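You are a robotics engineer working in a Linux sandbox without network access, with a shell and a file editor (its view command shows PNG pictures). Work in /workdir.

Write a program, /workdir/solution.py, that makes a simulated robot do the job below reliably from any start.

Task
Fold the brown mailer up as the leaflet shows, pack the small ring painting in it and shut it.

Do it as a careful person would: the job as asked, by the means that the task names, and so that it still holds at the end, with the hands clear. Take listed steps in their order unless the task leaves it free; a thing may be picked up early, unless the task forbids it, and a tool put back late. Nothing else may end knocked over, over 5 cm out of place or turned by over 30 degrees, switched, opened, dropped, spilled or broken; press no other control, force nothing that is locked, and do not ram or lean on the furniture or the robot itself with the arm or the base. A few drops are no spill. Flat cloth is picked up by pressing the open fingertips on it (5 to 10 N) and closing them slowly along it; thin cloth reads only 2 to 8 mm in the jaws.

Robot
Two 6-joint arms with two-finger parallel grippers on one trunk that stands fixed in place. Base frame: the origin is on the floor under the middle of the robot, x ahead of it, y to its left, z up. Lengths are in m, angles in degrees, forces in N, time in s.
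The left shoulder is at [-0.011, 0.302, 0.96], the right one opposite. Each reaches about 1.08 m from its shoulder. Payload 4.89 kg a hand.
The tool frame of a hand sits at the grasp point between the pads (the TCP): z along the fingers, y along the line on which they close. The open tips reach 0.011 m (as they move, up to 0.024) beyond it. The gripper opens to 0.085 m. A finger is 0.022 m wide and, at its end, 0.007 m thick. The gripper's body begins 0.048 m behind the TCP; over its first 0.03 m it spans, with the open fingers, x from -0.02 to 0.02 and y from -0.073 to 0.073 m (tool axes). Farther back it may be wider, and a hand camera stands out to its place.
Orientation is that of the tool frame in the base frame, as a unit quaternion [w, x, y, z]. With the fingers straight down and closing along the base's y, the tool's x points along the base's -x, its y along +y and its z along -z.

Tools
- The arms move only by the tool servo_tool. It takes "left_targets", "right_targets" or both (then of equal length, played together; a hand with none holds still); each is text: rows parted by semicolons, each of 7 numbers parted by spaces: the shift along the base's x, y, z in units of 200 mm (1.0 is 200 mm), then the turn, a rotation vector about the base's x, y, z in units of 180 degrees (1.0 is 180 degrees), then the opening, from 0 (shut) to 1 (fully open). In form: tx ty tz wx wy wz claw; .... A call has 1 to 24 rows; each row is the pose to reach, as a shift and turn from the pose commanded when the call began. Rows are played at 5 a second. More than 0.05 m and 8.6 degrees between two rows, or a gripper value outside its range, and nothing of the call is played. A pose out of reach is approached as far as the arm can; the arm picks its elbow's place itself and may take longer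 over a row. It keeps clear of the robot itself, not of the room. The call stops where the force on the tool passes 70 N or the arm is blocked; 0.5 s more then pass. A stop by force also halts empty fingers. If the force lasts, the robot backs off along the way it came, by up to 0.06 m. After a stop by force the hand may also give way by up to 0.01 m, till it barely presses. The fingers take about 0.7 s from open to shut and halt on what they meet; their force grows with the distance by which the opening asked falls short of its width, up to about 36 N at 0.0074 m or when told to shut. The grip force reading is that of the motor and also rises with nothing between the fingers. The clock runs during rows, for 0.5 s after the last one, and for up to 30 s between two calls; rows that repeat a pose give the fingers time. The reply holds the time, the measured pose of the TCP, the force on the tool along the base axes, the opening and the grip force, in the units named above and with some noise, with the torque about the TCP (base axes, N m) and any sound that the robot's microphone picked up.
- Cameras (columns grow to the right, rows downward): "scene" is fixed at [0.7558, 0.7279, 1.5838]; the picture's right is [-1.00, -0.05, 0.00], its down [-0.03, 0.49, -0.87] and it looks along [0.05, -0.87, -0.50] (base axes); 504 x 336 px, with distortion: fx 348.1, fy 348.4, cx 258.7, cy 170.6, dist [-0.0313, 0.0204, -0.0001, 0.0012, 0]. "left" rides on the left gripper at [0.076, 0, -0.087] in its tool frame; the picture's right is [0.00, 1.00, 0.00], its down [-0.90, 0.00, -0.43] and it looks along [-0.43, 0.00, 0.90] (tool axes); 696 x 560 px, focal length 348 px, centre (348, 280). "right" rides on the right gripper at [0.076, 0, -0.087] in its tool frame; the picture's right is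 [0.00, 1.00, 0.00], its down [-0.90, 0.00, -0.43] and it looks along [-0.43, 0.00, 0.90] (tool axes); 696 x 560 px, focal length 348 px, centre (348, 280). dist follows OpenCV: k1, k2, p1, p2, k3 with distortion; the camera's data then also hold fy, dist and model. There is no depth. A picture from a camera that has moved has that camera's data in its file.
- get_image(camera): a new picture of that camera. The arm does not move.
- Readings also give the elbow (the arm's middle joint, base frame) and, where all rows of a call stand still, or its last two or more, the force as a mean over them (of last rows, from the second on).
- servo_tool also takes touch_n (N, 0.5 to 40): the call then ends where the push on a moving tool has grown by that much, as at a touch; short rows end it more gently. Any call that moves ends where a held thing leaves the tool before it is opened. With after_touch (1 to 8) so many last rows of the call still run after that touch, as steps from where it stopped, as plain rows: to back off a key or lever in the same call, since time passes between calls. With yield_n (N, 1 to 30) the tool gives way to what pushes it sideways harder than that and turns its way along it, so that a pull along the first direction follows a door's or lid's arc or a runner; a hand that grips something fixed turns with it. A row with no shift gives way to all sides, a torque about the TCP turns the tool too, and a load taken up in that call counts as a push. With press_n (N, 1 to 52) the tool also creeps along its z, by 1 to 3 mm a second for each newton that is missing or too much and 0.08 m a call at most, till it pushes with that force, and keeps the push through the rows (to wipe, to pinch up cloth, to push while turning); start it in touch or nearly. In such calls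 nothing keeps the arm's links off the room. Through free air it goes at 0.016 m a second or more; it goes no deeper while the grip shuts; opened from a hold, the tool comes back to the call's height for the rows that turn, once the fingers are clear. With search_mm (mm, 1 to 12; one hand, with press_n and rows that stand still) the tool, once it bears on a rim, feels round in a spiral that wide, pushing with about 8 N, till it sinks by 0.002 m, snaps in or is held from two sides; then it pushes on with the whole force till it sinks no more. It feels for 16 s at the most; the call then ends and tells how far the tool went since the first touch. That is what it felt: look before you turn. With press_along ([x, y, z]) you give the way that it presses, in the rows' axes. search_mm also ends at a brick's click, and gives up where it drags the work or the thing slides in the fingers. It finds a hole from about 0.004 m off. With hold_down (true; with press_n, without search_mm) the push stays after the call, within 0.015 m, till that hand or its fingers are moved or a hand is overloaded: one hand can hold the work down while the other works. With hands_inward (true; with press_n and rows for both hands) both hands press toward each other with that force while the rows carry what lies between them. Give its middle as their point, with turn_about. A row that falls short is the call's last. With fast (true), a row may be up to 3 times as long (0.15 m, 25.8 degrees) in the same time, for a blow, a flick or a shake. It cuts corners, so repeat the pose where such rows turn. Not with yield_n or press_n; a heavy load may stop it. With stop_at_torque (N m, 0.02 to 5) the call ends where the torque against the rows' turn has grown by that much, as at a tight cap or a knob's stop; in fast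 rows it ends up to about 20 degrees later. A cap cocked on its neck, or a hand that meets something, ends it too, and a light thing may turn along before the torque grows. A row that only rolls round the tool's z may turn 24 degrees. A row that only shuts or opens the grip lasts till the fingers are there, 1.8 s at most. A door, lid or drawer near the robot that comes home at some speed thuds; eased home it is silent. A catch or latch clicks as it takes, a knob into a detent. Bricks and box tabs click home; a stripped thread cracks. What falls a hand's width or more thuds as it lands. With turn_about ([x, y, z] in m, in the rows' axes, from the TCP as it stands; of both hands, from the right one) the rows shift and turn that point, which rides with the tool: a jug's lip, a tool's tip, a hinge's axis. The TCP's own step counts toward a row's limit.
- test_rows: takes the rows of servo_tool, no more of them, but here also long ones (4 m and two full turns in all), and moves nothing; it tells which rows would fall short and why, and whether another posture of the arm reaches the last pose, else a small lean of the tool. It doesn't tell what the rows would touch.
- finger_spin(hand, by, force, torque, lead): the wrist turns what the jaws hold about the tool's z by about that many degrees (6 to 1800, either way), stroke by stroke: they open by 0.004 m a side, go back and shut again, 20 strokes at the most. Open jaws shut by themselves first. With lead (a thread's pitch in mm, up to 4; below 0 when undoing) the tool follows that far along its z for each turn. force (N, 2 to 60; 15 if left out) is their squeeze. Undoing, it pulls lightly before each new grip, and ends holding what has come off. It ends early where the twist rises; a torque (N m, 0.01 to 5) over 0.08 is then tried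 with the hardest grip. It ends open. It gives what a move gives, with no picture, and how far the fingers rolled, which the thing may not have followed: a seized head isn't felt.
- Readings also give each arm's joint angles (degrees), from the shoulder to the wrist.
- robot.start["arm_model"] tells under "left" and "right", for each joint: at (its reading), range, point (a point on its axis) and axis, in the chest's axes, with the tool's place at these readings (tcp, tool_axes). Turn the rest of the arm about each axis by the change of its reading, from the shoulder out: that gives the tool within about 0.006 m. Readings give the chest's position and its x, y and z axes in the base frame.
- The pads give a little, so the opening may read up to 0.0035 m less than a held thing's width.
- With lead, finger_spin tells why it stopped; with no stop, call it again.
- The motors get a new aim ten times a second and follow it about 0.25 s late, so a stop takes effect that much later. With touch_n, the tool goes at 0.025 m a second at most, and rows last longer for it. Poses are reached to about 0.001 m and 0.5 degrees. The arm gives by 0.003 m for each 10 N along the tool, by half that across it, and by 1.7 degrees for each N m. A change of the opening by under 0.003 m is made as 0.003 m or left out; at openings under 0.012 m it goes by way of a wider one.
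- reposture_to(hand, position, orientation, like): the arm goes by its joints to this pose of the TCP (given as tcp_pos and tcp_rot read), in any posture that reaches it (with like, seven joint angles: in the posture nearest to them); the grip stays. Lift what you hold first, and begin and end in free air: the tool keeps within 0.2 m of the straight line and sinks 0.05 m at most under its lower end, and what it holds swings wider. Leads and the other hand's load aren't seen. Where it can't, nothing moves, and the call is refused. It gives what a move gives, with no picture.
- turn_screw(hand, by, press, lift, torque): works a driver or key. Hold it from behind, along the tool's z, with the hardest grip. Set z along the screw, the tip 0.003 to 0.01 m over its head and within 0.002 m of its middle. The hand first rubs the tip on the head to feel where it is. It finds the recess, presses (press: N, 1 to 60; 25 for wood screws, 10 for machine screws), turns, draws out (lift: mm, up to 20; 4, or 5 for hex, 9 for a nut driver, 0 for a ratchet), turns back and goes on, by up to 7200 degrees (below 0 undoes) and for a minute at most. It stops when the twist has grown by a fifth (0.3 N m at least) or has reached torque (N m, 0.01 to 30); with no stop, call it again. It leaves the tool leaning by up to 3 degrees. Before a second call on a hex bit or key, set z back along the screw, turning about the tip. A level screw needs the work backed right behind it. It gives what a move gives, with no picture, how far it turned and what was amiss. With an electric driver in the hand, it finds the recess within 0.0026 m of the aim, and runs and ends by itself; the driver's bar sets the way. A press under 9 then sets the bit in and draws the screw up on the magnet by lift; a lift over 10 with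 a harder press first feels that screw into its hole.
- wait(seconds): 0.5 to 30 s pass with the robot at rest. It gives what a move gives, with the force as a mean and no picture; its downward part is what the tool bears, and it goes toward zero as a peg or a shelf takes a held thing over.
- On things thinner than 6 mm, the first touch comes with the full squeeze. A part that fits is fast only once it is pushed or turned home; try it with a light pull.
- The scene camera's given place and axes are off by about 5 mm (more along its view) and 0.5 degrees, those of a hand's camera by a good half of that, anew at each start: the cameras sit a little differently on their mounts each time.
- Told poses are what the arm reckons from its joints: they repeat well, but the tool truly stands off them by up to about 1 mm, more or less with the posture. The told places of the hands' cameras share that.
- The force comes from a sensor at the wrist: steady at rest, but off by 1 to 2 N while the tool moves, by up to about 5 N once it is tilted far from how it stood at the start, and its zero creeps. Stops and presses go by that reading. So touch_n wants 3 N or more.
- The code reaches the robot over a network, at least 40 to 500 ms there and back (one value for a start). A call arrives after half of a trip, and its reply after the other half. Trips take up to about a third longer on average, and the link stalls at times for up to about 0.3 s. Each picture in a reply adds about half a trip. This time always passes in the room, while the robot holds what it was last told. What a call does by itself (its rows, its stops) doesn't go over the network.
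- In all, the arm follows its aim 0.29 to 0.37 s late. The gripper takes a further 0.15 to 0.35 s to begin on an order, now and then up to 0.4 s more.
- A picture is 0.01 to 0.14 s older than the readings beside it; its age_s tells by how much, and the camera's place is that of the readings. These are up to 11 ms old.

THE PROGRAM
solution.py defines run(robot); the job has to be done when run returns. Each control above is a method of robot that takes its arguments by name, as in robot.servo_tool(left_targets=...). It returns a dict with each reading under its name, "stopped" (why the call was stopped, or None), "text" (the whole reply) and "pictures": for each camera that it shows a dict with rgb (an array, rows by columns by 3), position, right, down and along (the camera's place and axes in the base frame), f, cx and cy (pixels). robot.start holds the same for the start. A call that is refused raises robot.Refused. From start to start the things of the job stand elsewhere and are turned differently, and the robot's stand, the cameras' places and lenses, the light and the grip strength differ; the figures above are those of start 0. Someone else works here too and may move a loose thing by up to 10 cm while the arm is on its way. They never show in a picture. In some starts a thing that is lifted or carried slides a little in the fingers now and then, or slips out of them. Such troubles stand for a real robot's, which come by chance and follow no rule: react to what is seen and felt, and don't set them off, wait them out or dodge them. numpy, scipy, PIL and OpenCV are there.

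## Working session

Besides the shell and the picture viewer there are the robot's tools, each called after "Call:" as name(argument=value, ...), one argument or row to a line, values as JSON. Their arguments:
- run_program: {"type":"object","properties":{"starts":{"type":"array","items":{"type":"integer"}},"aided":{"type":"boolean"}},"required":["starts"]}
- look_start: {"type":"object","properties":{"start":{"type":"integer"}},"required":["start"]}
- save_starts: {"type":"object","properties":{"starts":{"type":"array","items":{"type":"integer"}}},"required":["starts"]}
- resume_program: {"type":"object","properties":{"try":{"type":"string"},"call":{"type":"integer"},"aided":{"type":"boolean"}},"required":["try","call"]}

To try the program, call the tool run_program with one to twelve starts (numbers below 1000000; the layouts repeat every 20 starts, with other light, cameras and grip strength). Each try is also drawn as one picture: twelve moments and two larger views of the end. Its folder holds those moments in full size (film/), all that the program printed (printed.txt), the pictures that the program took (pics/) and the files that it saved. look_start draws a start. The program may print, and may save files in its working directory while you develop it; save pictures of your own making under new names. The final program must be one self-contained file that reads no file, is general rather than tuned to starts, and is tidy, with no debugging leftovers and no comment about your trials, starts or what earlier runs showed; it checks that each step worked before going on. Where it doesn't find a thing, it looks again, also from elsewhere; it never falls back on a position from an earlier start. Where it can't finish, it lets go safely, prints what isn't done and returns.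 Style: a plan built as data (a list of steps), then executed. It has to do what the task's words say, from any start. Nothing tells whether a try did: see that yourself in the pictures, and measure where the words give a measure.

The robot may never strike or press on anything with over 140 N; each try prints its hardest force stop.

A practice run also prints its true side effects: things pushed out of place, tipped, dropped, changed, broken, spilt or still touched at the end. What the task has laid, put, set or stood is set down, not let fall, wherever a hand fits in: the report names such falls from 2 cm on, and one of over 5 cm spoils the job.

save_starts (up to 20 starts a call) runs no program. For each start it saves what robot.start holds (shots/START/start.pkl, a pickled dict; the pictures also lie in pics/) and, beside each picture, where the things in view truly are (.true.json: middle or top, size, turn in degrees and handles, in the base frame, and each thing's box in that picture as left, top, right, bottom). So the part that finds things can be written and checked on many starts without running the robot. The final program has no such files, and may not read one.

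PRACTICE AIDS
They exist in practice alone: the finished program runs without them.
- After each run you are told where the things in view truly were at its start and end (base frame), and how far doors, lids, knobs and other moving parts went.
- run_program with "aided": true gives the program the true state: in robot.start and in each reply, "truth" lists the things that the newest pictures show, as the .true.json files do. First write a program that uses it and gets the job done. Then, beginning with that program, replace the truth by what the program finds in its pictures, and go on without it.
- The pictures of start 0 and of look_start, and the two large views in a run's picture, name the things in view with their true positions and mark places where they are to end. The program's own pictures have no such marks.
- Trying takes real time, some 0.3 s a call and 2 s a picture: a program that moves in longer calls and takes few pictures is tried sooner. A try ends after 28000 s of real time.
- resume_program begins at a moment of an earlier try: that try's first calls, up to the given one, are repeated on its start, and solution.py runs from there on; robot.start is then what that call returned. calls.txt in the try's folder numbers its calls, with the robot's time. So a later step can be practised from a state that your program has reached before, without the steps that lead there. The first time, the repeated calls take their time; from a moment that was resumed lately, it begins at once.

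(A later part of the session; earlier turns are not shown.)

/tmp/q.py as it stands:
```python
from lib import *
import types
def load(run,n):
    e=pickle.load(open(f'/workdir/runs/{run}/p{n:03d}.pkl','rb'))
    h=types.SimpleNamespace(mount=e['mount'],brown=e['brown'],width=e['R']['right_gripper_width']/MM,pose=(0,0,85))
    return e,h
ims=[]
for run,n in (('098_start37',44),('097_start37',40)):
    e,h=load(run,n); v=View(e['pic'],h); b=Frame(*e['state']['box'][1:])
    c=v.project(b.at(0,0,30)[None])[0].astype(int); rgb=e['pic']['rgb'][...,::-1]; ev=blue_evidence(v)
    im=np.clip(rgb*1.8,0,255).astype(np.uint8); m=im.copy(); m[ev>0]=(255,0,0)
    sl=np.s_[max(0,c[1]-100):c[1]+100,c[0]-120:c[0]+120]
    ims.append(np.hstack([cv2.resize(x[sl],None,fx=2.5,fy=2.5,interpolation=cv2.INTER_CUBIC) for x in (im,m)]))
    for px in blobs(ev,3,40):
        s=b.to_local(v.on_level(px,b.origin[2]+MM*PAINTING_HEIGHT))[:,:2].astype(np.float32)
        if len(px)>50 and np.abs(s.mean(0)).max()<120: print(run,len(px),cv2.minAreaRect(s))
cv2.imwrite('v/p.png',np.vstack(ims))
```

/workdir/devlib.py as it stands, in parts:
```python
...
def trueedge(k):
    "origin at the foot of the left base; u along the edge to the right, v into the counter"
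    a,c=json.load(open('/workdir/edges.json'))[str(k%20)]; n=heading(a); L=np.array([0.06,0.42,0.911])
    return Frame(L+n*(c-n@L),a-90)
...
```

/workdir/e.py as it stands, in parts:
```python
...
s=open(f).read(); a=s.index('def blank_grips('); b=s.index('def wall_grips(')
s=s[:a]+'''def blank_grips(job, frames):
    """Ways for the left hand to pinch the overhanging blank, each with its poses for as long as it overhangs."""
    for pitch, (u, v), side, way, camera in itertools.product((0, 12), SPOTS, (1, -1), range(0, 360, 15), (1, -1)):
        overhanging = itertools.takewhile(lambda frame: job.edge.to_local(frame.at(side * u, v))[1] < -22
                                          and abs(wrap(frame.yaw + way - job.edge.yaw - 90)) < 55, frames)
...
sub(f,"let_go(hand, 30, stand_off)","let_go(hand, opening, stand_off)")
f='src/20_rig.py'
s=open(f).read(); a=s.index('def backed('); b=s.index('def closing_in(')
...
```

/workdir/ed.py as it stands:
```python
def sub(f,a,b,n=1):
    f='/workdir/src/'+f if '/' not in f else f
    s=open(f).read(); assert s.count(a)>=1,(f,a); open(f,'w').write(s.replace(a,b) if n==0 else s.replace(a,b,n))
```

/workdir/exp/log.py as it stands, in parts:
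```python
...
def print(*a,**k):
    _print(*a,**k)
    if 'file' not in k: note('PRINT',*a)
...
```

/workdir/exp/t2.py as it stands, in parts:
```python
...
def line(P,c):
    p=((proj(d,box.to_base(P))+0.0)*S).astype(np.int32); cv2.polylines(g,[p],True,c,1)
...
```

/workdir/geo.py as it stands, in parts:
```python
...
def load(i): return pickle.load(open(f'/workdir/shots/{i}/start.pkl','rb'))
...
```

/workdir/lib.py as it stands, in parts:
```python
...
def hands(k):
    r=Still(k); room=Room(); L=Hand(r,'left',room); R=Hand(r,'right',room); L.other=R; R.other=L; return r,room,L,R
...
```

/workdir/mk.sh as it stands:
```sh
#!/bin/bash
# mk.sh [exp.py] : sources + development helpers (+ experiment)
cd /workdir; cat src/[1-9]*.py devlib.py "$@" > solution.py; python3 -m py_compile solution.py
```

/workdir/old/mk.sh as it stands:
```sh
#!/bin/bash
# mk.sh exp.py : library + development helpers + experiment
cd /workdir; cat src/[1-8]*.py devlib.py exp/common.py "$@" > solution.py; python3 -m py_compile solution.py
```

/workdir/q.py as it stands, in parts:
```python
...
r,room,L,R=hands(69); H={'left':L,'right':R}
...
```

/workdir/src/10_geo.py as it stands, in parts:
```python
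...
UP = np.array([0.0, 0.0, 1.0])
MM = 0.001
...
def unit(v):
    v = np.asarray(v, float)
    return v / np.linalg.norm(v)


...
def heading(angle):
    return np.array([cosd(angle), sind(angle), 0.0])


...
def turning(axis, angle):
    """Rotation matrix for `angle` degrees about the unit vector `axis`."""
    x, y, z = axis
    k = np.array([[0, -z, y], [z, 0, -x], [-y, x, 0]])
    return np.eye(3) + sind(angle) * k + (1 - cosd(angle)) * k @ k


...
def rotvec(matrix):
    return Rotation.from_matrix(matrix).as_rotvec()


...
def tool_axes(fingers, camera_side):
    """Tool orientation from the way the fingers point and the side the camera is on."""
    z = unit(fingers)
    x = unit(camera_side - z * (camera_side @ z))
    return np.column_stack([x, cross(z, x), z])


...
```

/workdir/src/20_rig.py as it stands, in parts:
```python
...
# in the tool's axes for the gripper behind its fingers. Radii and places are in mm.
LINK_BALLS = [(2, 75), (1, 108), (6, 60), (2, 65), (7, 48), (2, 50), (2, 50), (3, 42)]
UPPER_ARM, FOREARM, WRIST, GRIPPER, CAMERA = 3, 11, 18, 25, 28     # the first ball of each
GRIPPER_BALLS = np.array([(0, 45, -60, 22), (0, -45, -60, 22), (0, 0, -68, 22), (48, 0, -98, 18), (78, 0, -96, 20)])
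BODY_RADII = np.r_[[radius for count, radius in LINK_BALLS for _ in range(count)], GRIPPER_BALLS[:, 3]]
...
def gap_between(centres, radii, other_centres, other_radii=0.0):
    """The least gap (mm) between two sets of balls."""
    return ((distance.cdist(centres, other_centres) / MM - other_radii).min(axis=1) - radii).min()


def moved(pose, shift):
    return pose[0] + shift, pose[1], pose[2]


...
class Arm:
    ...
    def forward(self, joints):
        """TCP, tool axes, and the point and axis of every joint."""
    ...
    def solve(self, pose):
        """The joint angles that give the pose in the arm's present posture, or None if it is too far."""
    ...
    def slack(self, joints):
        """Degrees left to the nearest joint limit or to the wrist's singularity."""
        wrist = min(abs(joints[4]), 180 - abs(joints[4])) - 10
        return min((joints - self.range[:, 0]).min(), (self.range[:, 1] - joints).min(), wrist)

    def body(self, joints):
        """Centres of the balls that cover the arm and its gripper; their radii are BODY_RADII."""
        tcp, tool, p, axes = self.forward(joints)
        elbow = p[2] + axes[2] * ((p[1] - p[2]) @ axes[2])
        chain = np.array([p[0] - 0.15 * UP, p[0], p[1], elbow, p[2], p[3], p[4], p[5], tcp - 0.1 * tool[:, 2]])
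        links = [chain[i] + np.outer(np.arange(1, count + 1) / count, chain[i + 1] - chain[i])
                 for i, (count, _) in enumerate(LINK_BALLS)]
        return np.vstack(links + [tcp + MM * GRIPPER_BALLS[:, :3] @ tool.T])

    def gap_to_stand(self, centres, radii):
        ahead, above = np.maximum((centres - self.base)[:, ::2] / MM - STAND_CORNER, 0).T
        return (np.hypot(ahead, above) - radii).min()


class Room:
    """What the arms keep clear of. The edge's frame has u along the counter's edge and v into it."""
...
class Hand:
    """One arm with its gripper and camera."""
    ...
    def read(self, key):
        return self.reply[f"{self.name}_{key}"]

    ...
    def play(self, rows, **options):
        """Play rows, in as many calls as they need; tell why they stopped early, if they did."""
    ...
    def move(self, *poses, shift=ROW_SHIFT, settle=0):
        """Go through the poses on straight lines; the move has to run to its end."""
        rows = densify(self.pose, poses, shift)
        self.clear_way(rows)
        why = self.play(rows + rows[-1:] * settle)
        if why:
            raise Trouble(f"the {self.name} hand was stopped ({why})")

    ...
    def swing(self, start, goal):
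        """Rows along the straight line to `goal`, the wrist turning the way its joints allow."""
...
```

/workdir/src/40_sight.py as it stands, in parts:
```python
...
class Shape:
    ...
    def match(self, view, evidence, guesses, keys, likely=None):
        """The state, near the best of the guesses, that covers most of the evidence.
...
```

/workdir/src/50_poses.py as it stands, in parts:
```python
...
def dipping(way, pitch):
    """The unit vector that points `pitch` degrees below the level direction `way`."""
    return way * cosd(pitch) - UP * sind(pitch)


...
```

```bash
cd /workdir && awk '/^STEP 8/,/^STEP 9/' runs/115_start108/log.txt | cut -c1-230
```

```text
STEP 8 stand the painting in the box calls 190
  191 t491 r close_in/travel/send [ -0.5 -61.7  79.9] w30.9 [-0.3 -0.   0.3]  
 pic 28 confirm 
  AGREE 92%
  193 t494 r approach/touch/send [ -0.6 -61.6  25. ] w30.9 [-0.4 -0.1  0.3]  
  194 t497 r shut_on/grip/send [ -0.4 -61.6  24.4] w2.7 [-0.6 -0.1  0.5]  
  195 t500 r stroke/move/send [-16.4  29.1  24.2] w2.7 [-0.2 -0.2  0. ]  
  196 t503 r let_go/grip/send [ -0.2 -61.5  24.6] w30.9 [-0.6  0.2  0.3]  
  197 t504 r let_go/move/send [ -0.  -61.9  79.6] w30.9 [-0.5  0.2  0.2]  
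  198 t507 r view_of/travel/send [ 28.1 -32.1 365.3] w85.2 [-0.3  0.3 -0.1]  
 pic 29 look 
  SEE 97% err [ 0.1  0.7 -0.4] y-0.5 moved [ 1. -0.] y-0 
  200 t511 r view_of/travel/send [-166.5 -175.7  279. ] w85.2 [0.1 0.6 1. ]  
 pic 30 look_for_painting 
  202 t513 r view_of/travel/send [-172.3 -137.6  279.6] w85.2 [ 0.6 -0.2  1.4]  
 pic 31 look_for_painting 
  PAINT 37% lean 90 heel 0 err [ 1.9  1.1 -0.4] y-0.7 tilt 90
  204 t518 l close_in/travel/send [-210.1 -169.9  119.7] w50.1 [-0.  -1.7 -0.9]  
 pic 32 confirm 
  AGREE 78%
  206 t523 l approach/touch/send [-270.1 -174.4   84.4] w50.1 [ 0.3 -1.5 -1.3]  
  207 t525 l shut_on/grip/send [-272.8 -174.5   82.9] w16.8 [ 0.4 -1.3 -1.3]  
  208 t526 l stand_painting/move/send [-273.6 -174.6  112.7] w16.8 [ 0.2 -1.2 -2.3]  
  209 t528 r clear_way/go_home/send [ -85.9 -113.2  283.3] w85.2 [-0.  -0.1  0.8] right hand out of reach, approached as far as the :row 3 (row 3: the arm would meet the other arm; short by 0.035 m and 3.0 degrees) 
  210 t529 r clear_way/go_home/send [ -85.  -113.2  282.8] w85.2 [-0.1  0.   0.9] right hand out of reach, approached as far as the :row 1 (row 1: the arm would meet the other arm; short by 0.039 m and 3.0 degrees) 
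  211 t530 l stand_painting/move/send [-273.  -174.6  112.7] w16.8 [-0.4 -1.  -2. ] left hand out of reach, approached as far as the a:row 1 (row 1: the arm would meet the other arm; short by 0.03 m and 0.0 degrees) 
  212 t531 l stand_painting/move/send [-273.  -174.6  112.8] w16.8 [-0.2 -1.2 -1.8]  
PRINT stand the painting in the box: the left hand was stopped (out of reach)
  213 t533 l withdraw/touch/send [-273.3 -174.4   82.7] w16.8 [-0.7 -0.7  0.4] stopped in row 1 (left hand): 
  214 t536 l withdraw/grip/send [-272.1 -174.3   83.3] w36.9 [-0.1 -1.  -0.7]  
  215 t537 l withdraw/send [-203.7 -168.8  122.8] w36.9 [-0.3 -1.2 -1.6]  
  216 t540 r view_of/travel/send [ 28.8 -31.9 365.2] w85.2 [-0.4  0.3  0.4]  
 pic 33 look 
  SEE 94% err [ 0.6  0.9 -0.4] y-0.3 moved [0. 0.] y0 
  PACKED None
  218 t544 r view_of/travel/send [-166.7 -176.3  279.8] w85.2 [0.2 0.4 1.2]  
 pic 34 look_for_painting 
  220 t546 r view_of/travel/send [-171.2 -138.3  279.7] w85.2 [ 0.4 -0.2  1.4]  
 pic 35 look_for_painting 
  PAINT 11% lean 90 heel 0 err [68.4  0.9 -0.4] y0.6 tilt 90
  222 t550 r view_of/travel/send [-119.5 -241.8  279.6] w85.2 [0.2 1.  0.8]  
 pic 36 look_for_painting 
  224 t553 r view_of/travel/send [-120.6  -97.3  279.7] w85.2 [ 0.1 -0.5  1.1]  
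 pic 37 look_for_painting 
  PAINT 50% lean 90 heel 0 err [ 1.4 -0.2 -0.4] y-0.1 tilt 90
  226 t557 l close_in/travel/send [-211.1 -168.4  119.4] w49.5 [ 0.3 -1.3 -1.4]  
  227 t561 l approach/touch/send [-271.8 -173.8   84.4] w49.5 [ 0.3 -1.  -1.2]  
  228 t563 l shut_on/grip/send [-274.5 -174.    82.9] w16.8 [ 0.2 -1.  -1.1]  
  229 t565 l stand_painting/move/send [-274.8 -173.9  112.4] w16.8 [-0.  -1.3 -2.6]  
  230 t566 l stand_painting/move/send [-275.  -173.9  129.3] w16.8 [-0.3 -1.3 -2.4] left hand out of reach, approached as far as the a:row 1 (row 1: the arm would meet the other arm; short by 0.014 m and 0.0 degrees) 
  231 t567 l stand_painting/move/send [-274.8 -174.2  113.3] w16.8 [-0.  -1.2 -1.7]  
PRINT stand the painting in the box: the left hand was stopped (out of reach)
  232 t568 l withdraw/touch/send [-274.7 -174.1  107.4] w16.8 [-0.  -1.2 -0.5] stopped in row 1 (left hand): 
  233 t570 l withdraw/grip/send [-273.5 -174.1  108. ] w36.9 [ 0.1 -1.2 -0.9]  
  234 t572 l withdraw/send [-204.7 -169.1  147.4] w36.9 [-0.  -0.9 -1.9]  
  235 t575 r view_of/travel/send [ 29.  -31.7 365.3] w85.2 [-0.3  0.3  0.5]  
 pic 38 look 
  SEE 91% err [ 0.5  0.9 -0.4] y-0.3 moved [-0.  0.] y0 
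  PACKED None
  237 t578 r view_of/travel/send [-107.6 -230.6  353.3] w85.2 [0.5 0.9 1. ]  
 pic 39 look_for_painting 
  239 t581 r view_of/travel/send [-130.1  -69.4  354.5] w85.2 [ 0.2 -0.5  1. ]  
 pic 40 look_for_painting 
  PAINT 52% lean 90 heel 0 err [ 1.3  0.7 -0.4] y0.2 tilt 90
  241 t585 l close_in/travel/send [-204.4 -166.7  120. ] w49.5 [-0.2 -1.1 -1.2]  
  242 t589 l approach/touch/send [-264.7 -172.1   84.6] w49.5 [ 0.  -1.1 -1.2]  
  243 t591 l shut_on/grip/send [-267.3 -172.1   82.9] w16.8 [ 0.  -1.1 -1.3]  
  244 t592 l stand_painting/move/send [-267.8 -172.2  112.6] w16.8 [ 0.1 -1.6 -2.6]  
  245 t594 l stand_painting/move/send [-267.  -172.1  142.8] w16.8 [ 0.  -1.  -2.6]  
  246 t596 l stand_painting/travel/send [ 35.3 -36.  146.9] w16.8 [-0.5 -1.3 -2.1]  
  247 t598 l stand_painting/move/send [ 35.6 -56.6  99.1] w16.8 [-0.4 -1.  -1.2]  
  248 t600 l stand_painting/touch/send [ 35.3 -55.9  73. ] w16.8 [-0.6 -1.1 -0.3] stopped in row 1 (left hand): 
  249 t602 l let_go/grip/send [ 36.2 -56.   73.5] w33.6 [-0.3 -1.4 -0.5]  
  250 t606 r clear_way/go_home/send [307.1  -4.1 300.5] w85.2 [-0.5  0.2  0.6]  
  251 t607 l let_go/move/send [114.7 -69.6 116.7] w33.6 [-0.6 -1.3 -1.4]  
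  252 t612 l stand_painting/go_home/send [  12.4 -867.5  303.9] w33.6 [ 0.1  0.7 -0.7]  
  253 t614 l stand_painting/go_home/send [   2.  -936.6  322.2] w33.6 [ 0.8  0.5 -0.3]  
  254 t616 r view_of/travel/send [ 28.5 -32.3 364.8] w85.2 [-0.1  0.4  0.2]  
 pic 41 look 
  SEE 93% err [ 0.5  0.7 -0.4] y-0.5 moved [ 0. -0.] y-0 
  PACKED lean 108 heel 0 err [ 1.3 -0.9 -0.5] y-0.6 tilt 110
STEP 9 lay the painting flat calls 255
```

```bash
cd /workdir && cat q.py && cat exp/selfc.py && cat lib.py && cat py && grep -n "def agreement" -A22 src/40_sight.py
```

```text
from lib import *
import re
from collections import defaultdict
r,room,L,R=hands(69); H={'left':L,'right':R}
D=pickle.load(open('runs/114_start69/selfc.pkl','rb'))
S=[]
for name,js,jo,t in D:
    m=re.search(r'\(row (\d+): (.*?); short by ([\d.]+) m',t); h=H[name]
    if m and 'meet' in m[2] and int(m[1])>4: n=int(m[1]); S.append((h,js[n-2],js[n-1],jo,m[2],float(m[3])))
print(len(D),len(S))
by=defaultdict(list)
for h,jg,jb,jo,why,sh in S:
    g=distance.cdist(h.arm.body(jg),h.other.arm.body(jo))/MM-BODY_RADII[:,None]-BODY_RADII
    if h is R: g=g.T
    i,j=np.unravel_index(g.argmin(),g.shape); by[int(i),int(j)].append(int(g.min()))
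if __name__=='__main__':
  for k in sorted(by): print(k,sorted(by[k]))
def run(robot):
    S=pickle.load(open('/workdir/runs/106_start69/step00.pkl','rb'))
    class Rb:
        start={**robot.wait(seconds=0.5),**S['model']}; servo_tool=robot.servo_tool
    room=Room(); room.edge=trueedge(9); L=Hand(Rb,'left',room); R=Hand(Rb,'right',room); L.other=R; R.other=L; rng=np.random.default_rng(0); out=[]
    R.rise(120)
    def gap(h,j): return gap_between(h.arm.body(j),BODY_RADII,h.other.arm.body(h.other.joints),BODY_RADII)
    def other(h,j):
        b=h.arm.body(j); return min(gap_between(b[25:28],BODY_RADII[25:28],b[11:18],BODY_RADII[11:18])-20,h.arm.gap_to_stand(b[11:],BODY_RADII[11:]),2*h.arm.slack(j))
    def probe(h,n):
        def txt(rows): return ";".join(" ".join(f"{x:.5f}" for x in (*(p-h.pose[0])/0.2,*rotvec(a@h.pose[1].T)/np.pi,0)) for p,a,o in rows)
        j0=h.joints; k=0
        for _ in range(20000):
            j=j0+rng.uniform(-1,1,6)*[30,30,40,70,50,90]
            if not -25<gap(h,j)<15: continue
            ps=np.linspace(0,1,41)[1:]; js=[j0+p*(j-j0) for p in ps]
            if min(other(h,x) for x in js[::3])<15: continue
            g=np.array([gap(h,x) for x in js]); i=max(0,np.flatnonzero(g<135)[0]-1)
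            js=[j0+p*(j-j0) for p in np.r_[np.linspace(0,ps[i],6)[1:-1],np.linspace(ps[i],1,19)]]
            r=robot.test_rows(**{h.name+'_targets':txt([(*h.arm.forward(x)[:2],0) for x in js])})
            out.append((h.name,js,h.other.joints,r['text'])); k+=1
            if k==n: break
    def go(h,j):
        j0=h.joints; j=np.array(j,float); print(h.play(densify(h.pose,[(*h.arm.forward(j0+p*(j-j0))[:2],0) for p in np.linspace(0,1,9)[1:]])),h.joints,gap(h,h.joints))
    go(L,[35,15,100,130,110,0]); go(R,[20,36,42,75,83,-150]); probe(L,70); probe(R,30)
    go(R,[5,15,80,85,83,0]); probe(L,40); go(L,[55,27,114,175,130,40]); probe(L,30); probe(R,60)
    go(L,[20,15,80,90,90,40]); probe(L,40); probe(R,40)
    pickle.dump(out,open('selfc.pkl','wb'))
import glob
for _f in sorted(glob.glob('/workdir/src/[1-9]*.py'))+['/workdir/devlib.py']: exec(compile(open(_f).read(),_f,'exec'))
class Still:
    def __init__(s,k): s.start=startdata(k)
def hands(k):
    r=Still(k); room=Room(); L=Hand(r,'left',room); R=Hand(r,'right',room); L.other=R; R.other=L; return r,room,L,R
def overlay(view,rgb,shape,state,evidence=None):
    im=np.clip(rgb[...,::-1]*min(2.2,200/np.percentile(rgb,95)),0,255).astype(np.uint8).copy(); im[~view.seen]//=2; im[~view.seen,0]+=60
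    if state:
        ch,px,n=shape.silhouette(view,state); off=find_edges(view,evidence,px,n,3) if evidence is not None else np.zeros(len(px))
        for p,o in zip(px,off): cv2.circle(im,(int(round(p[0])),int(round(p[1]))),1,(0,255,0) if abs(o)<1.5 else (0,0,255),-1)
    return im
def sheet(path,ims,cols,sc=1):
    ims=[cv2.resize(a,None,fx=sc,fy=sc,interpolation=cv2.INTER_AREA) for a in ims]
    while len(ims)%cols: ims.append(ims[0]*0)
    cv2.imwrite(path,np.vstack([np.hstack(ims[i:i+cols]) for i in range(0,len(ims),cols)]))
def logged(run,k):
    "the views that a try logged, with hands that stand as they stood"
    r,room,L,R=hands(k); out=[]
    for e in pickle.load(open(f'/workdir/runs/{run}_start{k}/log.pkl','rb')):
        L.reply,R.reply=e['L'],e['R']; v=View(e['pic'],R if e.get('hand','right')=='right' else L); v.rgb=e['pic']['rgb']; v.truth={'truth':e['truth']}; v.tag=e.get('tag',''); v.entry=e; out.append(v)
    return out,L,R
#!/bin/bash
cd /workdir; PYTHONPATH=/workdir:$PYTHONPATH exec python3 "$@"
362:def agreement(view, evidence, shape, state):
363-    """The share of the shape's silhouette that has the thing just inside it and something else just outside."""
364-    chosen, pixels, normals = shape.silhouette(view, state)
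365-    depths = (shape.rim(state)[0][chosen] - view.told_place) @ view.told_axes[:, 2]
366-    steps = normals * (6 * MM * view.focal / np.maximum(depths, 0.05))[:, None]
367-    inside, outside = sample(evidence, pixels - steps), sample(evidence, pixels + steps)
368-    browner = sample(view.tint, pixels - steps) - sample(view.tint, pixels + steps)
369-    agrees = (inside - outside > 1) | ((inside > 0) & (browner > 0.12) & (shape is MAILER))
370-    shown = (inside != 0) & (outside != 0)
371-    return agrees[shown].mean() if shown.sum() > 30 else 1.0
372-
373-
374-def leaning_painting(box, u=0.0, v=-BASE_V):
375-    """The state of the painting when it leans on the front wall, with the middle of its upper edge at u, v."""
376-    lean = 180 - PAINTING_LEAN[1]
377-    return state_of(Frame(box.at(u, v - PAINTING_HEIGHT / 2 * cosd(lean), CARD), box.yaw), {"lean": lean, "heel": 0.0})
378-
379-
380-def find_counter_edge(views, height, foot, rough=None):
381-    """The frame of the counter's front edge (near a `rough` one), its origin across from `foot`; or None."""
382-    points = []
383-    for view in views:
384-        evidence = counter_evidence(view)
```

```bash
cd /workdir && cat > q3.py <<'E'
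exec(open('q.py').read().replace("__name__=='__main__'","0"))
print(L.arm.points, L.arm.axes, L.arm.tcp, L.arm.zero)
def skel(h,j):
    tcp,tool,p,ax=h.arm.forward(j)
    return np.vstack([p,tcp-0.15*tool[:,2],tcp])
def segs(P,n=15): return [P[i]+np.outer(np.linspace(0,1,n),P[i+1]-P[i]) for i in range(len(P)-1)]
by=defaultdict(list)
for h,jg,jb,jo,why,sh in S:
    a,b=segs(skel(h,(jg+jb)/2)),segs(skel(h.other,jo))
    if h is R: a,b=b,a
    g=np.array([[distance.cdist(x,y).min() for y in b] for x in a])/MM
    i,j=np.unravel_index(g.argmin(),g.shape); by[int(i),int(j)].append(int(g.min()))
for k in sorted(by): print(k,sorted(by[k]))
from collections import Counter
print(Counter(s[4] for s in S))
E
./py q3.py; ./py q.py | cut -c1-200
```

```text
310 193
[[0.06   0.42   0.9601]
 [0.0469 0.2826 0.9601]
 [0.0356 0.4153 1.3844]
 [0.4178 0.3788 1.4637]
 [0.4057 0.2524 1.4637]
 [0.5053 0.2429 1.3637]] [[ 0.      0.     -1.    ]
 [ 0.095   0.9955  0.    ]
 [ 0.095   0.9955  0.    ]
 [-0.095  -0.9955  0.    ]
 [ 0.9955 -0.095   0.0003]
 [-0.0003  0.0001  1.    ]] [0.5053 0.2429 1.2217] [ 5.45 -3.22 81.55 78.35 90.    5.46]
(2, 3) [127]
(2, 6) [81, 82, 85, 87, 87, 89, 92, 105, 113, 124]
(3, 0) [140, 153, 180]
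(3, 1) [148]
(3, 6) [98]
(4, 0) [139]
(4, 1) [151, 162, 170, 181, 181, 181, 204, 205, 239]
(4, 3) [137]
(4, 5) [111]
(4, 6) [46, 58, 81, 107]
(5, 0) [164]
(5, 1) [128, 129, 140, 158, 160, 163, 165, 179, 187, 188, 189, 200, 204, 205, 207, 209, 212, 212, 214, 220, 221, 224, 224, 225, 230, 230, 232, 232, 234, 234, 235, 235, 236, 238, 238, 241, 242, 250, 250, 252, 257]
(5, 3) [136]
(5, 4) [68, 92, 109, 121, 127]
(5, 5) [91, 92, 101, 122]
(5, 6) [16, 53, 64, 80, 88, 88, 89, 99, 101, 114, 137]
(6, 0) [136]
(6, 1) [118, 123, 132, 133, 134, 134, 138, 143, 144, 146, 146, 146, 152, 154, 158, 166, 167, 173, 173, 176, 177, 178, 182, 185, 186, 200, 202, 204, 212, 228, 237]
(6, 2) [87, 96, 118, 125, 129, 138, 160, 166, 198, 198, 198, 219]
(6, 3) [76, 99, 104, 123, 125]
(6, 4) [32, 36, 38, 39, 42, 46, 48, 52, 56, 56, 57, 60, 66, 68, 73, 73, 80, 84, 90, 92, 98, 106]
(6, 5) [77, 92, 96, 117, 123, 128, 131]
(6, 6) [37, 40, 66, 71, 77, 87, 88, 91, 115, 120, 122, 129, 137, 157, 183, 184, 208, 213, 225, 252]
Counter({'the arm would meet the other arm': 189, "the arm would meet the robot's body": 4})
310 193
(15, 26) [87]
(16, 19) [40]
(16, 25) [20, 27, 63]
(16, 26) [21]
(17, 25) [16, 22, 23]
(17, 29) [18, 20]
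(19, 2) [-14, -4, 0, 26, 47]
(19, 4) [21, 42, 71]
(19, 5) [52, 68]
(19, 6) [108]
(19, 21) [9]
(19, 25) [7]
(20, 2) [27]
(20, 4) [0]
(20, 5) [21, 32, 34, 66, 67, 69]
(20, 6) [55, 55, 67, 70, 72, 82, 83, 84, 86, 87, 88, 89, 91, 93, 93, 93, 95, 96, 96, 97, 98, 98, 99, 100, 100]
(20, 7) [100]
(20, 21) [15]
(20, 25) [-2, 1, 4]
(21, 2) [-16, 10]
(21, 5) [-8, -5, -1, 1, 25, 29]
(21, 6) [-15, -9, -9, 3, 12, 13, 13, 24, 47, 47, 50]
(21, 7) [25, 30, 32, 33, 35, 39, 43, 44, 50, 51, 53, 63, 66, 66, 68, 69, 69, 74, 75, 75]
(21, 8) [26, 70]
(21, 19) [3, 13, 27, 45]
(21, 20) [-26, -26]
(21, 21) [-3, -2, 0, 9, 30]
(21, 24) [0]
(21, 25) [-1, 1, 3, 10, 13, 17, 18, 31, 36]
(21, 27) [-17, 5]
(21, 29) [16]
(24, 19) [9]
(24, 20) [-15]
(24, 26) [26, 41]
(25, 19) [9, 14, 20]
(25, 20) [6]
(25, 24) [-21]
(25, 25) [15]
(26, 2) [-22, -14, -5, 4]
(26, 4) [-12]
(26, 5) [-12, -8, -8]
(26, 6) [-9, -2]
(26, 7) [28, 32]
(26, 8) [39]
(26, 9) [9]
(26, 19) [-10, -8, -3, 0, 4, 6, 6, 17, 18]
(26, 20) [-31, -25, -17, -9, 17, 19]
(26, 21) [-13, 3, 7, 12, 23, 38]
(26, 25) [13, 14, 22]
(26, 28) [-24]
(27, 19) [16]
(29, 2) [-10, -8, 0, 11]
(29, 5) [-9, -6, -3]
(29, 6) [1, 3, 5, 30]
(29, 8) [31, 32]
(29, 19) [1]
(29, 21) [-6, -4]
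```

```bash
cd /workdir && cat > q3.py <<'E'
exec(open('q.py').read().replace("__name__=='__main__'","0"))
def caps(h,j):
    tcp,tool,p,ax=h.arm.forward(j); e=unit(p[1]-p[0]); z=tool[:,2]; c=p[5]-0.1*z; a=unit(c-p[4])
    el=p[2]+0.131*e; d=unit(el-p[1]); f=unit(p[3]-p[2])
    return dict(foot=(p[0]-0.1*UP,p[0]+0.02*UP,60),sh=(p[1]-0.1*e,p[1]+0.02*e,60),up=(p[1],p[1]+0.4*d,50),elb=(p[2]+0.02*e,p[2]+0.14*e,55),fore=(p[2]+0.01*f,p[2]+0.39*f,38),
      w1=(p[3]-0.02*e,p[3]+0.12*e,40),w2=(p[4]-0.01*a,p[4]+0.11*a,40),w3=(c-0.02*z,c+0.06*z,40),gb=(c+0.06*z,tcp-0.1*z,40),
      gr=(tcp-0.06*z+0.045*tool[:,1],tcp-0.06*z-0.045*tool[:,1],22),cam=(tcp+MM*tool@[48,0,-98],tcp+MM*tool@[78,0,-96],20),fi=(tcp-0.03*z,tcp+0.012*z,12))
def pts(C,n=20): return {k:(a+np.outer(np.linspace(0,1,n),b-a),r) for k,(a,b,r) in C.items()}
by=defaultdict(list)
for h,jg,jb,jo,why,sh in S:
    a,b=pts(caps(h,(jg+jb)/2)),pts(caps(h.other,jo))
    g={(i,j):distance.cdist(a[i][0],b[j][0]).min()/MM-a[i][1]-b[j][1] for i in a for j in b}
    k=min(g,key=g.get); by[(h.name[0],)+k].append(int(g[k]))
if __name__=='__main__':
  for k in sorted(by): print(k,sorted(by[k]))
E
./py q3.py
```

```text
310 193
('l', 'cam', 'elb') [26, 27]
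('l', 'cam', 'gb') [-7]
('l', 'cam', 'sh') [17, 25, 32]
('l', 'cam', 'up') [-8, -6, 1, 2, 7, 10, 10, 46]
('l', 'cam', 'w2') [4]
('l', 'fi', 'cam') [-21, 0]
('l', 'fi', 'gb') [-13, -6]
('l', 'fi', 'w2') [-1]
('l', 'fi', 'w3') [-5]
('l', 'gb', 'cam') [-7]
('l', 'gb', 'elb') [32]
('l', 'gb', 'sh') [21]
('l', 'gb', 'up') [-6, -3, 4, 22, 25, 34, 40, 48]
('l', 'gr', 'cam') [-32, 21]
('l', 'gr', 'elb') [12, 32, 34]
('l', 'gr', 'sh') [9, 13, 24]
('l', 'gr', 'up') [-9, -9, -7, -3, -3, -1, 0, 7, 13, 33, 37]
('l', 'gr', 'w2') [-5, 0, 4, 7]
('l', 'gr', 'w3') [-12, 0]
('l', 'w2', 'elb') [38, 38]
('l', 'w2', 'gb') [2]
('l', 'w2', 'sh') [31]
('l', 'w2', 'up') [-11, -10, -8, -5, -2, 1, 9, 14, 17, 26, 26, 29, 31, 31, 32, 32, 33, 40, 42, 43, 45, 45]
('l', 'w2', 'w2') [-3, 0]
('l', 'w3', 'elb') [53]
('l', 'w3', 'gr') [-6]
('l', 'w3', 'sh') [24]
('l', 'w3', 'up') [-10, -7, -6, -3, -1, 2, 3, 3, 4, 4, 5, 5, 6, 7, 8, 13, 18, 21, 25, 36, 37, 39, 41, 43, 44, 49, 49]
('l', 'w3', 'w2') [-3, 1]
('r', 'cam', 'fi') [-29]
('r', 'cam', 'gr') [-23]
('r', 'cam', 'w1') [10, 17]
('r', 'fi', 'cam') [2]
('r', 'fi', 'fore') [23]
('r', 'fi', 'gb') [-40, -5]
('r', 'fi', 'gr') [25]
('r', 'fi', 'w1') [7, 15, 21]
('r', 'fi', 'w2') [0, 1]
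('r', 'gb', 'fi') [-23, -1]
('r', 'gb', 'gb') [5, 7, 10]
('r', 'gb', 'gr') [-22, -6, 7]
('r', 'gb', 'w2') [-9, 17, 18]
('r', 'gr', 'fi') [-4]
('r', 'gr', 'fore') [27]
('r', 'gr', 'w1') [0, 4, 9]
('r', 'gr', 'w2') [1, 6]
('r', 'gr', 'w3') [-11, -4, -4, 0, 5]
('r', 'up', 'w2') [19, 20, 22, 22, 22, 24, 26]
('r', 'up', 'w3') [28, 28, 28, 29, 30, 30, 31, 33, 33, 33, 34, 34]
('r', 'w2', 'fi') [2]
('r', 'w2', 'fore') [42]
('r', 'w2', 'gb') [-1]
('r', 'w2', 'gr') [-8, -3, -2, 0, 2, 5, 9, 12, 13, 16]
('r', 'w2', 'w2') [-9, -6]
('r', 'w2', 'w3') [0]
('r', 'w3', 'gr') [-8, 2]
('r', 'w3', 'w2') [-5]
('r', 'w3', 'w3') [2]
```

```bash
cd /workdir && ls exp; find runs -name "*.pkl" | grep -v "/p[0-9][0-9][0-9].pkl\|step[0-9][0-9].pkl\|log.pkl" | head -30; grep -l "test_rows" exp/*
```

```text
aid.py
body.py
common.py
drop.py
dry.py
e10.py
e11.py
e12.py
e13.py
e14.py
e15.py
e16.py
e17.py
e18.py
e19.py
e20.py
e21.py
e22.py
e23.py
e24.py
e25.py
e26.py
e27.py
e28.py
e29.py
e30.py
e31.py
e32.py
e33.py
e34.py
e35.py
e36.py
e37.py
e38.py
far.py
k1.py
k2.py
k3.py
log.py
p1.py
peek.py
plan1.py
plan2.py
roll.py
s1.py
selfc.py
slip.py
t1.py
t2.py
t3.py
t4.py
t5.py
t6.py
t7.py
t8.py
t9.py
tw.py
v1.py
v2.py
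v3.py
v4.py
v5.py
v6.py
v7.py
x.py
runs/114_start69/selfc.pkl
runs/108_start69/selfc.pkl
exp/body.py
exp/log.py
exp/selfc.py
exp/t1.py
```

```bash
cd /workdir && cat > exp/stand.py <<'E'
def run(robot):
    room=Room(); room.edge=trueedge(9); L=Hand(robot,'left',room); R=Hand(robot,'right',room); L.other=R; R.other=L; rng=np.random.default_rng(0); out=[]
    R.move(moved(R.pose,np.array([0,-0.25,0])))
    def pose(p,az,pitch,roll):
        z=dipping(heading(az),pitch); a=tool_axes(z,heading(az+90)); return (np.array(p),turning(z,roll)@a,0)
    for roll0 in (0,180):
      L.play(L.swing(L.pose,pose([0.5,0.2,1.1],0,20,roll0))); print(L.joints)
      def txt(rows): return ";".join(" ".join(f"{x:.5f}" for x in (*(p-L.pose[0])/0.2,*rotvec(a@L.pose[1].T)/np.pi,0)) for p,a,o in rows)
      k=0
      for _ in range(20000):
        p=pose([0.6,rng.uniform(-0.15,0.25),rng.uniform(0.82,0.98)],rng.uniform(-50,25),rng.uniform(-8,25),roll0+rng.uniform(-30,30))
        rows=[moved(p,np.array([-x,0,0])) for x in np.linspace(0,0.36,37)]
        js=[L.arm.solve(r) for r in rows]
        def ok(j):
            if j is None: return False
            b=L.arm.body(j); return min(gap_between(b[25:28],BODY_RADII[25:28],b[11:18],BODY_RADII[11:18])-24,L.arm.slack(j))>0
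        def st(j): return L.arm.gap_to_stand(L.arm.body(j)[11:],BODY_RADII[11:])
        n=0
        while n<len(js) and ok(js[n]): n+=1
        if n<8 or st(js[0])<10 or st(js[n-1])>-15: continue
        rows,js=rows[max(0,n-22):n],js[max(0,n-22):n]
        r=robot.test_rows(left_targets=txt(rows)); out.append((js,r['text'])); k+=1
        if k==110: break
    pickle.dump(out,open('stand.pkl','wb'))
E
./mk.sh exp/stand.py
```

```text
(no output)
```

Call:
run_program(
  starts=[69],
  aided=true,
)

```text
start 69: the program ran to its end; ended at 74 s after 224 calls; force stops 0; side effects: none; picture: runs/116_start69/film.png
truly, at the start (base frame, m): brown mailer middle [0.745, -0.001, 0.913], turned -56.0 degrees; small ring painting middle [0.812, 0.344, 0.967], turned -177.0 degrees; brown mailer inside top [0.748, 0.001, 0.914], turned -56.0 degrees; brown mailer left front ear middle [0.608, 0.048, 0.913], turned to -0.0 degrees (shut 90.0, open 0.0); brown mailer front wall middle [0.672, -0.05, 0.913], turned to -0.0 degrees (shut 90.0, open 0.0); brown mailer left inner wall middle [0.646, 0.148, 0.913], turned to 0.0 degrees (shut 90.0, open 0.0); brown mailer right front ear middle [0.738, -0.147, 0.913], turned to -0.0 degrees (shut 90.0, open 0.0); brown mailer left wall top middle [0.662, 0.123, 0.913], turned to -0.0 degrees (shut 90.0, open 0.0); brown mailer left outer wall middle [0.678, 0.098, 0.913], turned to -0.0 degrees (shut 90.0, open 0.0); brown mailer left back ear middle [0.752, 0.144, 0.913], turned to -0.0 degrees (shut 90.0, open 0.0); brown mailer right outer wall middle [0.812, -0.101, 0.913], turned to -0.0 degrees (shut 90.0, open 0.0); brown mailer right wall top middle [0.828, -0.126, 0.913], turned to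 -0.0 degrees (shut 90.0, open 0.0); picture holder middle [0.812, 0.344, 0.928], turned -177.0 degrees; brown mailer back wall middle [0.818, 0.048, 0.913], turned to -0.1 degrees (shut 90.0, open 0.0)
truly, at the end (base frame, m): brown mailer middle [0.745, -0.001, 0.913], turned -56.0 degrees; small ring painting middle [0.812, 0.344, 0.967], turned -177.0 degrees; brown mailer inside top [0.748, 0.001, 0.914], turned -56.0 degrees; brown mailer left inner wall middle [0.646, 0.148, 0.913], turned to 0.0 degrees (shut 90.0, open 0.0); brown mailer left wall top middle [0.662, 0.123, 0.913], turned to -0.0 degrees (shut 90.0, open 0.0); brown mailer left front ear middle [0.608, 0.048, 0.913], turned to -0.0 degrees (shut 90.0, open 0.0); brown mailer left outer wall middle [0.678, 0.098, 0.913], turned to -0.0 degrees (shut 90.0, open 0.0); brown mailer left back ear middle [0.752, 0.144, 0.913], turned to -0.0 degrees (shut 90.0, open 0.0); brown mailer front wall middle [0.672, -0.05, 0.913], turned to -0.0 degrees (shut 90.0, open 0.0); brown mailer left lid wing middle [0.835, 0.181, 0.913], turned to 0.0 degrees (shut 90.0, open 0.0); picture holder middle [0.812, 0.344, 0.928], turned -177.0 degrees; brown mailer back wall middle [0.818, 0.048, 0.913], turned to -0.1 degrees (shut 90.0, open 0.0); brown mailer right front ear middle [0.738, -0.147, 0.913], turned to -0.0 degrees (shut 90.0, open 0.0); brown mailer lid middle [0.89, 0.095, 0.913], turned to 0.0 degrees (shut 90.0, open 0.0); grey wiping cloth middle [0.831, -0.449, 0.912], its own corners [[0.697, -0.606, 0.912], [0.977, -0.584, 0.912], [0.96, -0.301, 0.912], [0.68, -0.323, 0.912]], 100% lying open
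truly, parts that move: brown mailer left front ear turns from 90 (shut) to 0 (open) degrees: -0 at the start, -0 to -0 on the way, -0 at the end; brown mailer front wall turns from 90 (shut) to 0 (open) degrees: -0 at the start, -0 to -0 on the way, -0 at the end; brown mailer left inner wall turns from 90 (shut) to 0 (open) degrees: 0 at the start, 0 to 0 on the way, 0 at the end; brown mailer right front ear turns from 90 (shut) to 0 (open) degrees: -0 at the start, -0 to -0 on the way, -0 at the end; brown mailer left wall top turns from 90 (shut) to 0 (open) degrees: -0 at the start, -0 to -0 on the way, -0 at the end; brown mailer left outer wall turns from 90 (shut) to 0 (open) degrees: -0 at the start, -0 to -0 on the way, -0 at the end; brown mailer left back ear turns from 90 (shut) to 0 (open) degrees: -0 at the start, -0 to -0 on the way, -0 at the end; brown mailer right outer wall turns from 90 (shut) to 0 (open) degrees: -0 at the start, -0 to -0 on the way, -0 at the end
[ 20.2  -2.6 141.3 207.5 109.1 -83. ]
[ 20.1  -2.7 141.3 207.2 108.9  97.2]
```

```bash
cd /workdir && cat > q4.py <<'E'
from lib import *
import re
from collections import Counter
r,room,L,R=hands(69)
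src=open('q3.py').read(); exec(src[src.index('def caps'):src.index('by=defaultdict')])
D=pickle.load(open('runs/116_start69/stand.pkl','rb')); S=[];C=Counter(); free=[]
for js,t in D:
    m=re.search(r'\(row (\d+): (.*?); short by ([\d.]+) m',t); C[m[2] if m else None]+=1
    n=int(m[1]) if m else len(js)+1
    free+=js[:n-1]
    if m and 'body' in m[2] and n>1: S.append((js[n-2],js[n-1]))
print(C,len(S))
if __name__=='__main__':
  im=np.full((700,1500,3),255,np.uint8)
  def X(p): return (int(50+1500*p[0]),int(350-1500*(p[2]-0.85)))
  def Y(p): return (int(800+1500*p[0]),int(450-1000*p[1]))
  for j in free:
    for k,(P,rr) in pts(caps(L,j),4).items():
        if k in('w1','w2','w3','gb'):
            for p in P:
                cv2.circle(im,X(p),int(1.5*rr),(200,255,200),-1)
                if p[2]<0.87: cv2.ellipse(im,Y(p),(int(1.5*rr),rr),0,0,360,(200,255,200),-1)
  for jg,jb in S:
    c=caps(L,jb); p=min([c['w3'][0],c['w2'][0],c['w2'][1],c['w1'][0]],key=lambda p:p[0]+p[2]); cv2.circle(im,X(p),2,(0,0,255),-1); cv2.circle(im,Y(p),2,(0,0,255),-1)
  for x in np.arange(0,0.41,0.05):
    for F in(X,Y): cv2.line(im,(F([x,0,0])[0],0),(F([x,0,0])[0],700),(200,200,200)); cv2.putText(im,'%.2f'%x,(F([x,0,0])[0],20),0,0.4,(0,0,0))
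  for z in np.arange(0.65,1.1,0.05): cv2.line(im,X([0,0,z]),X([0.45,0,z]),(200,200,200)); cv2.putText(im,'%.2f'%z,(5,X([0,0,z])[1]),0,0.4,(0,0,0))
  for y in np.arange(-0.2,0.45,0.1): cv2.line(im,Y([0,y,0]),Y([0.45,y,0]),(200,200,200)); cv2.putText(im,'%.2f'%y,(755,Y([0,y,0])[1]),0,0.4,(0,0,0))
  cv2.imwrite('v/p.png',im)
  print(sorted(int(L.arm.gap_to_stand(L.arm.body(jb)[11:],BODY_RADII[11:])) for jg,jb in S))
E
./py q4.py
```

```text
Counter({"the arm would meet the robot's body": 220}) 194
[-15, -15, -15, -15, -15, -15, -15, -15, -15, -15, -14, -14, -14, -14, -14, -13, -13, -13, -13, -13, -13, -13, -12, -12, -12, -12, -12, -12, -11, -11, -11, -11, -11, -11, -11, -11, -11, -11, -11, -11, -10, -10, -10, -10, -10, -10, -10, -10, -10, -10, -10, -9, -9, -9, -9, -9, -9, -9, -9, -9, -9, -9, -9, -9, -9, -9, -9, -9, -9, -9, -9, -9, -9, -9, -9, -8, -8, -8, -8, -8, -8, -8, -8, -8, -8, -8, -8, -8, -8, -8, -8, -8, -8, -8, -7, -7, -7, -7, -7, -7, -7, -7, -7, -7, -7, -7, -7, -6, -6, -6, -6, -6, -6, -6, -6, -6, -6, -6, -6, -6, -6, -5, -5, -5, -5, -5, -5, -5, -5, -5, -5, -5, -5, -5, -4, -4, -4, -4, -4, -4, -3, -3, -3, -3, -3, -3, -3, -2, -2, -2, -2, -1, 0, 0, 0, 0, 0, 0, 0, 0, 0, 0, 0, 0, 0, 0, 1, 1, 2, 2, 3, 3, 3, 4, 4, 5, 5, 5, 5, 5, 6, 6, 7, 7, 7, 7, 7, 8, 8, 8, 9, 11, 12, 17]
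```

View /workdir/v/p.png

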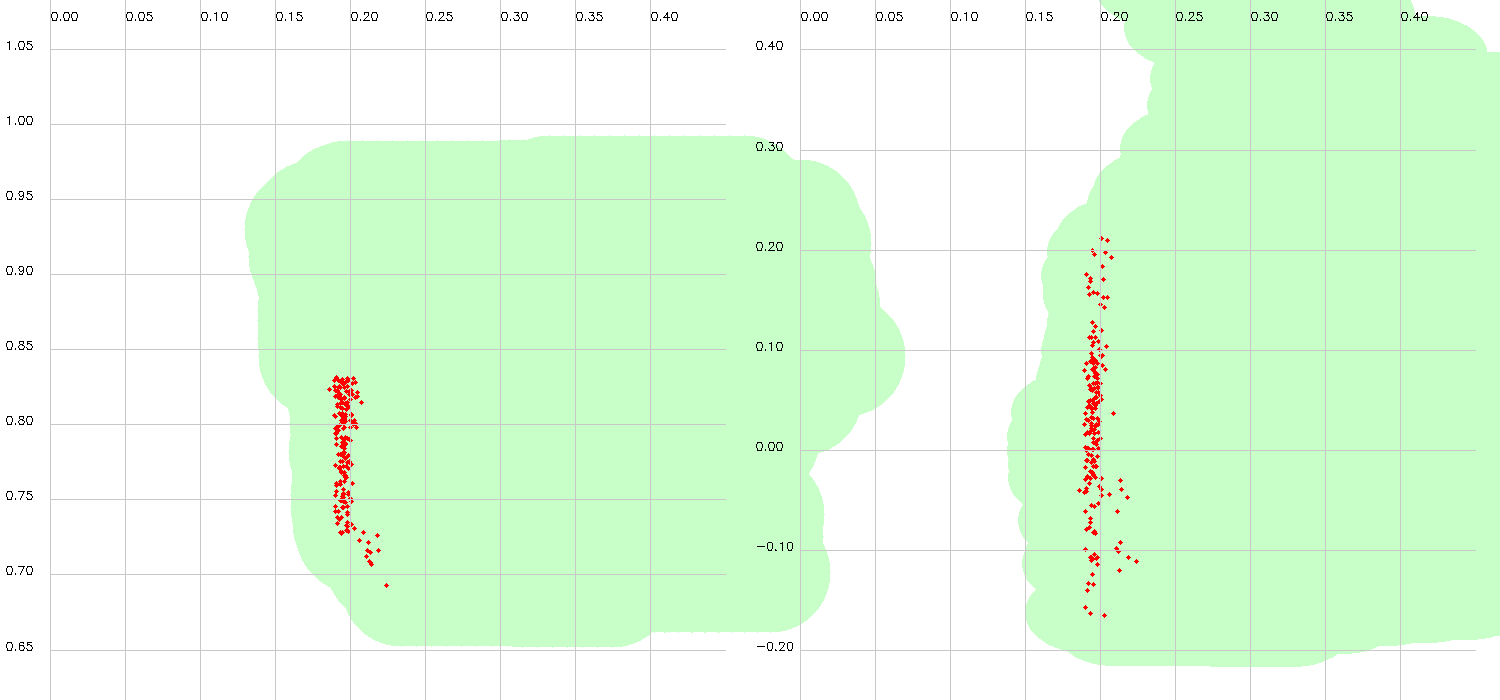

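```bash
cd /workdir && python3 - <<'E'
from ed import sub
sub('src/20_rig.py','(7, 48), (2, 50), (2, 50), (3, 42)]','(7, 48), (2, 50), (2, 45), (4, 42)]')
sub('src/20_rig.py','= 3, 11, 18, 25, 28 ','= 3, 11, 18, 26, 29 ')
sub('src/20_rig.py','''        chain = np.array([p[0] - 0.15 * UP, p[0], p[1], elbow, p[2], p[3], p[4], p[5], tcp - 0.1 * tool[:, 2]])
''','''        knuckle, palm = p[5] - 0.12 * tool[:, 2], tcp - 0.1 * tool[:, 2]
        chain = np.array([p[0] - 0.15 * UP, p[0], p[1], elbow, p[2], p[3], p[4], knuckle, palm])
''')
E
./py q.py | python3 -c "
import sys,re
v=[]
for l in sys.stdin:
    m=re.match(r'(\(.*?\)) (\[.*\])',l)
    if m: v+=[(x,m[1]) for x in eval(m[2])]
v.sort(); print(v[:8],v[len(v)//2],v[-14:])"; ./py q4.py | tail -1 | cut -c1-60,760-
```

```text
[(-24, '(27, 29)'), (-22, '(27, 2)'), (-21, '(26, 25)'), (-18, '(20, 2)'), (-18, '(21, 2)'), (-15, '(21, 5)'), (-15, '(26, 30)'), (-14, '(25, 30)')] (6, '(27, 19)') [(35, '(21, 7)'), (36, '(21, 7)'), (37, '(21, 7)'), (38, '(21, 7)'), (38, '(21, 7)'), (39, '(21, 7)'), (39, '(27, 8)'), (40, '(16, 19)'), (41, '(23, 7)'), (41, '(23, 7)'), (41, '(25, 27)'), (44, '(21, 7)'), (63, '(16, 26)'), (87, '(15, 27)')]
[-21, -20, -19, -19, -18, -18, -17, -17, -15, -15, -15, -15,, 2, 3, 3, 3, 4, 5, 5, 5, 6, 7, 7, 7, 8, 8, 9]
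```

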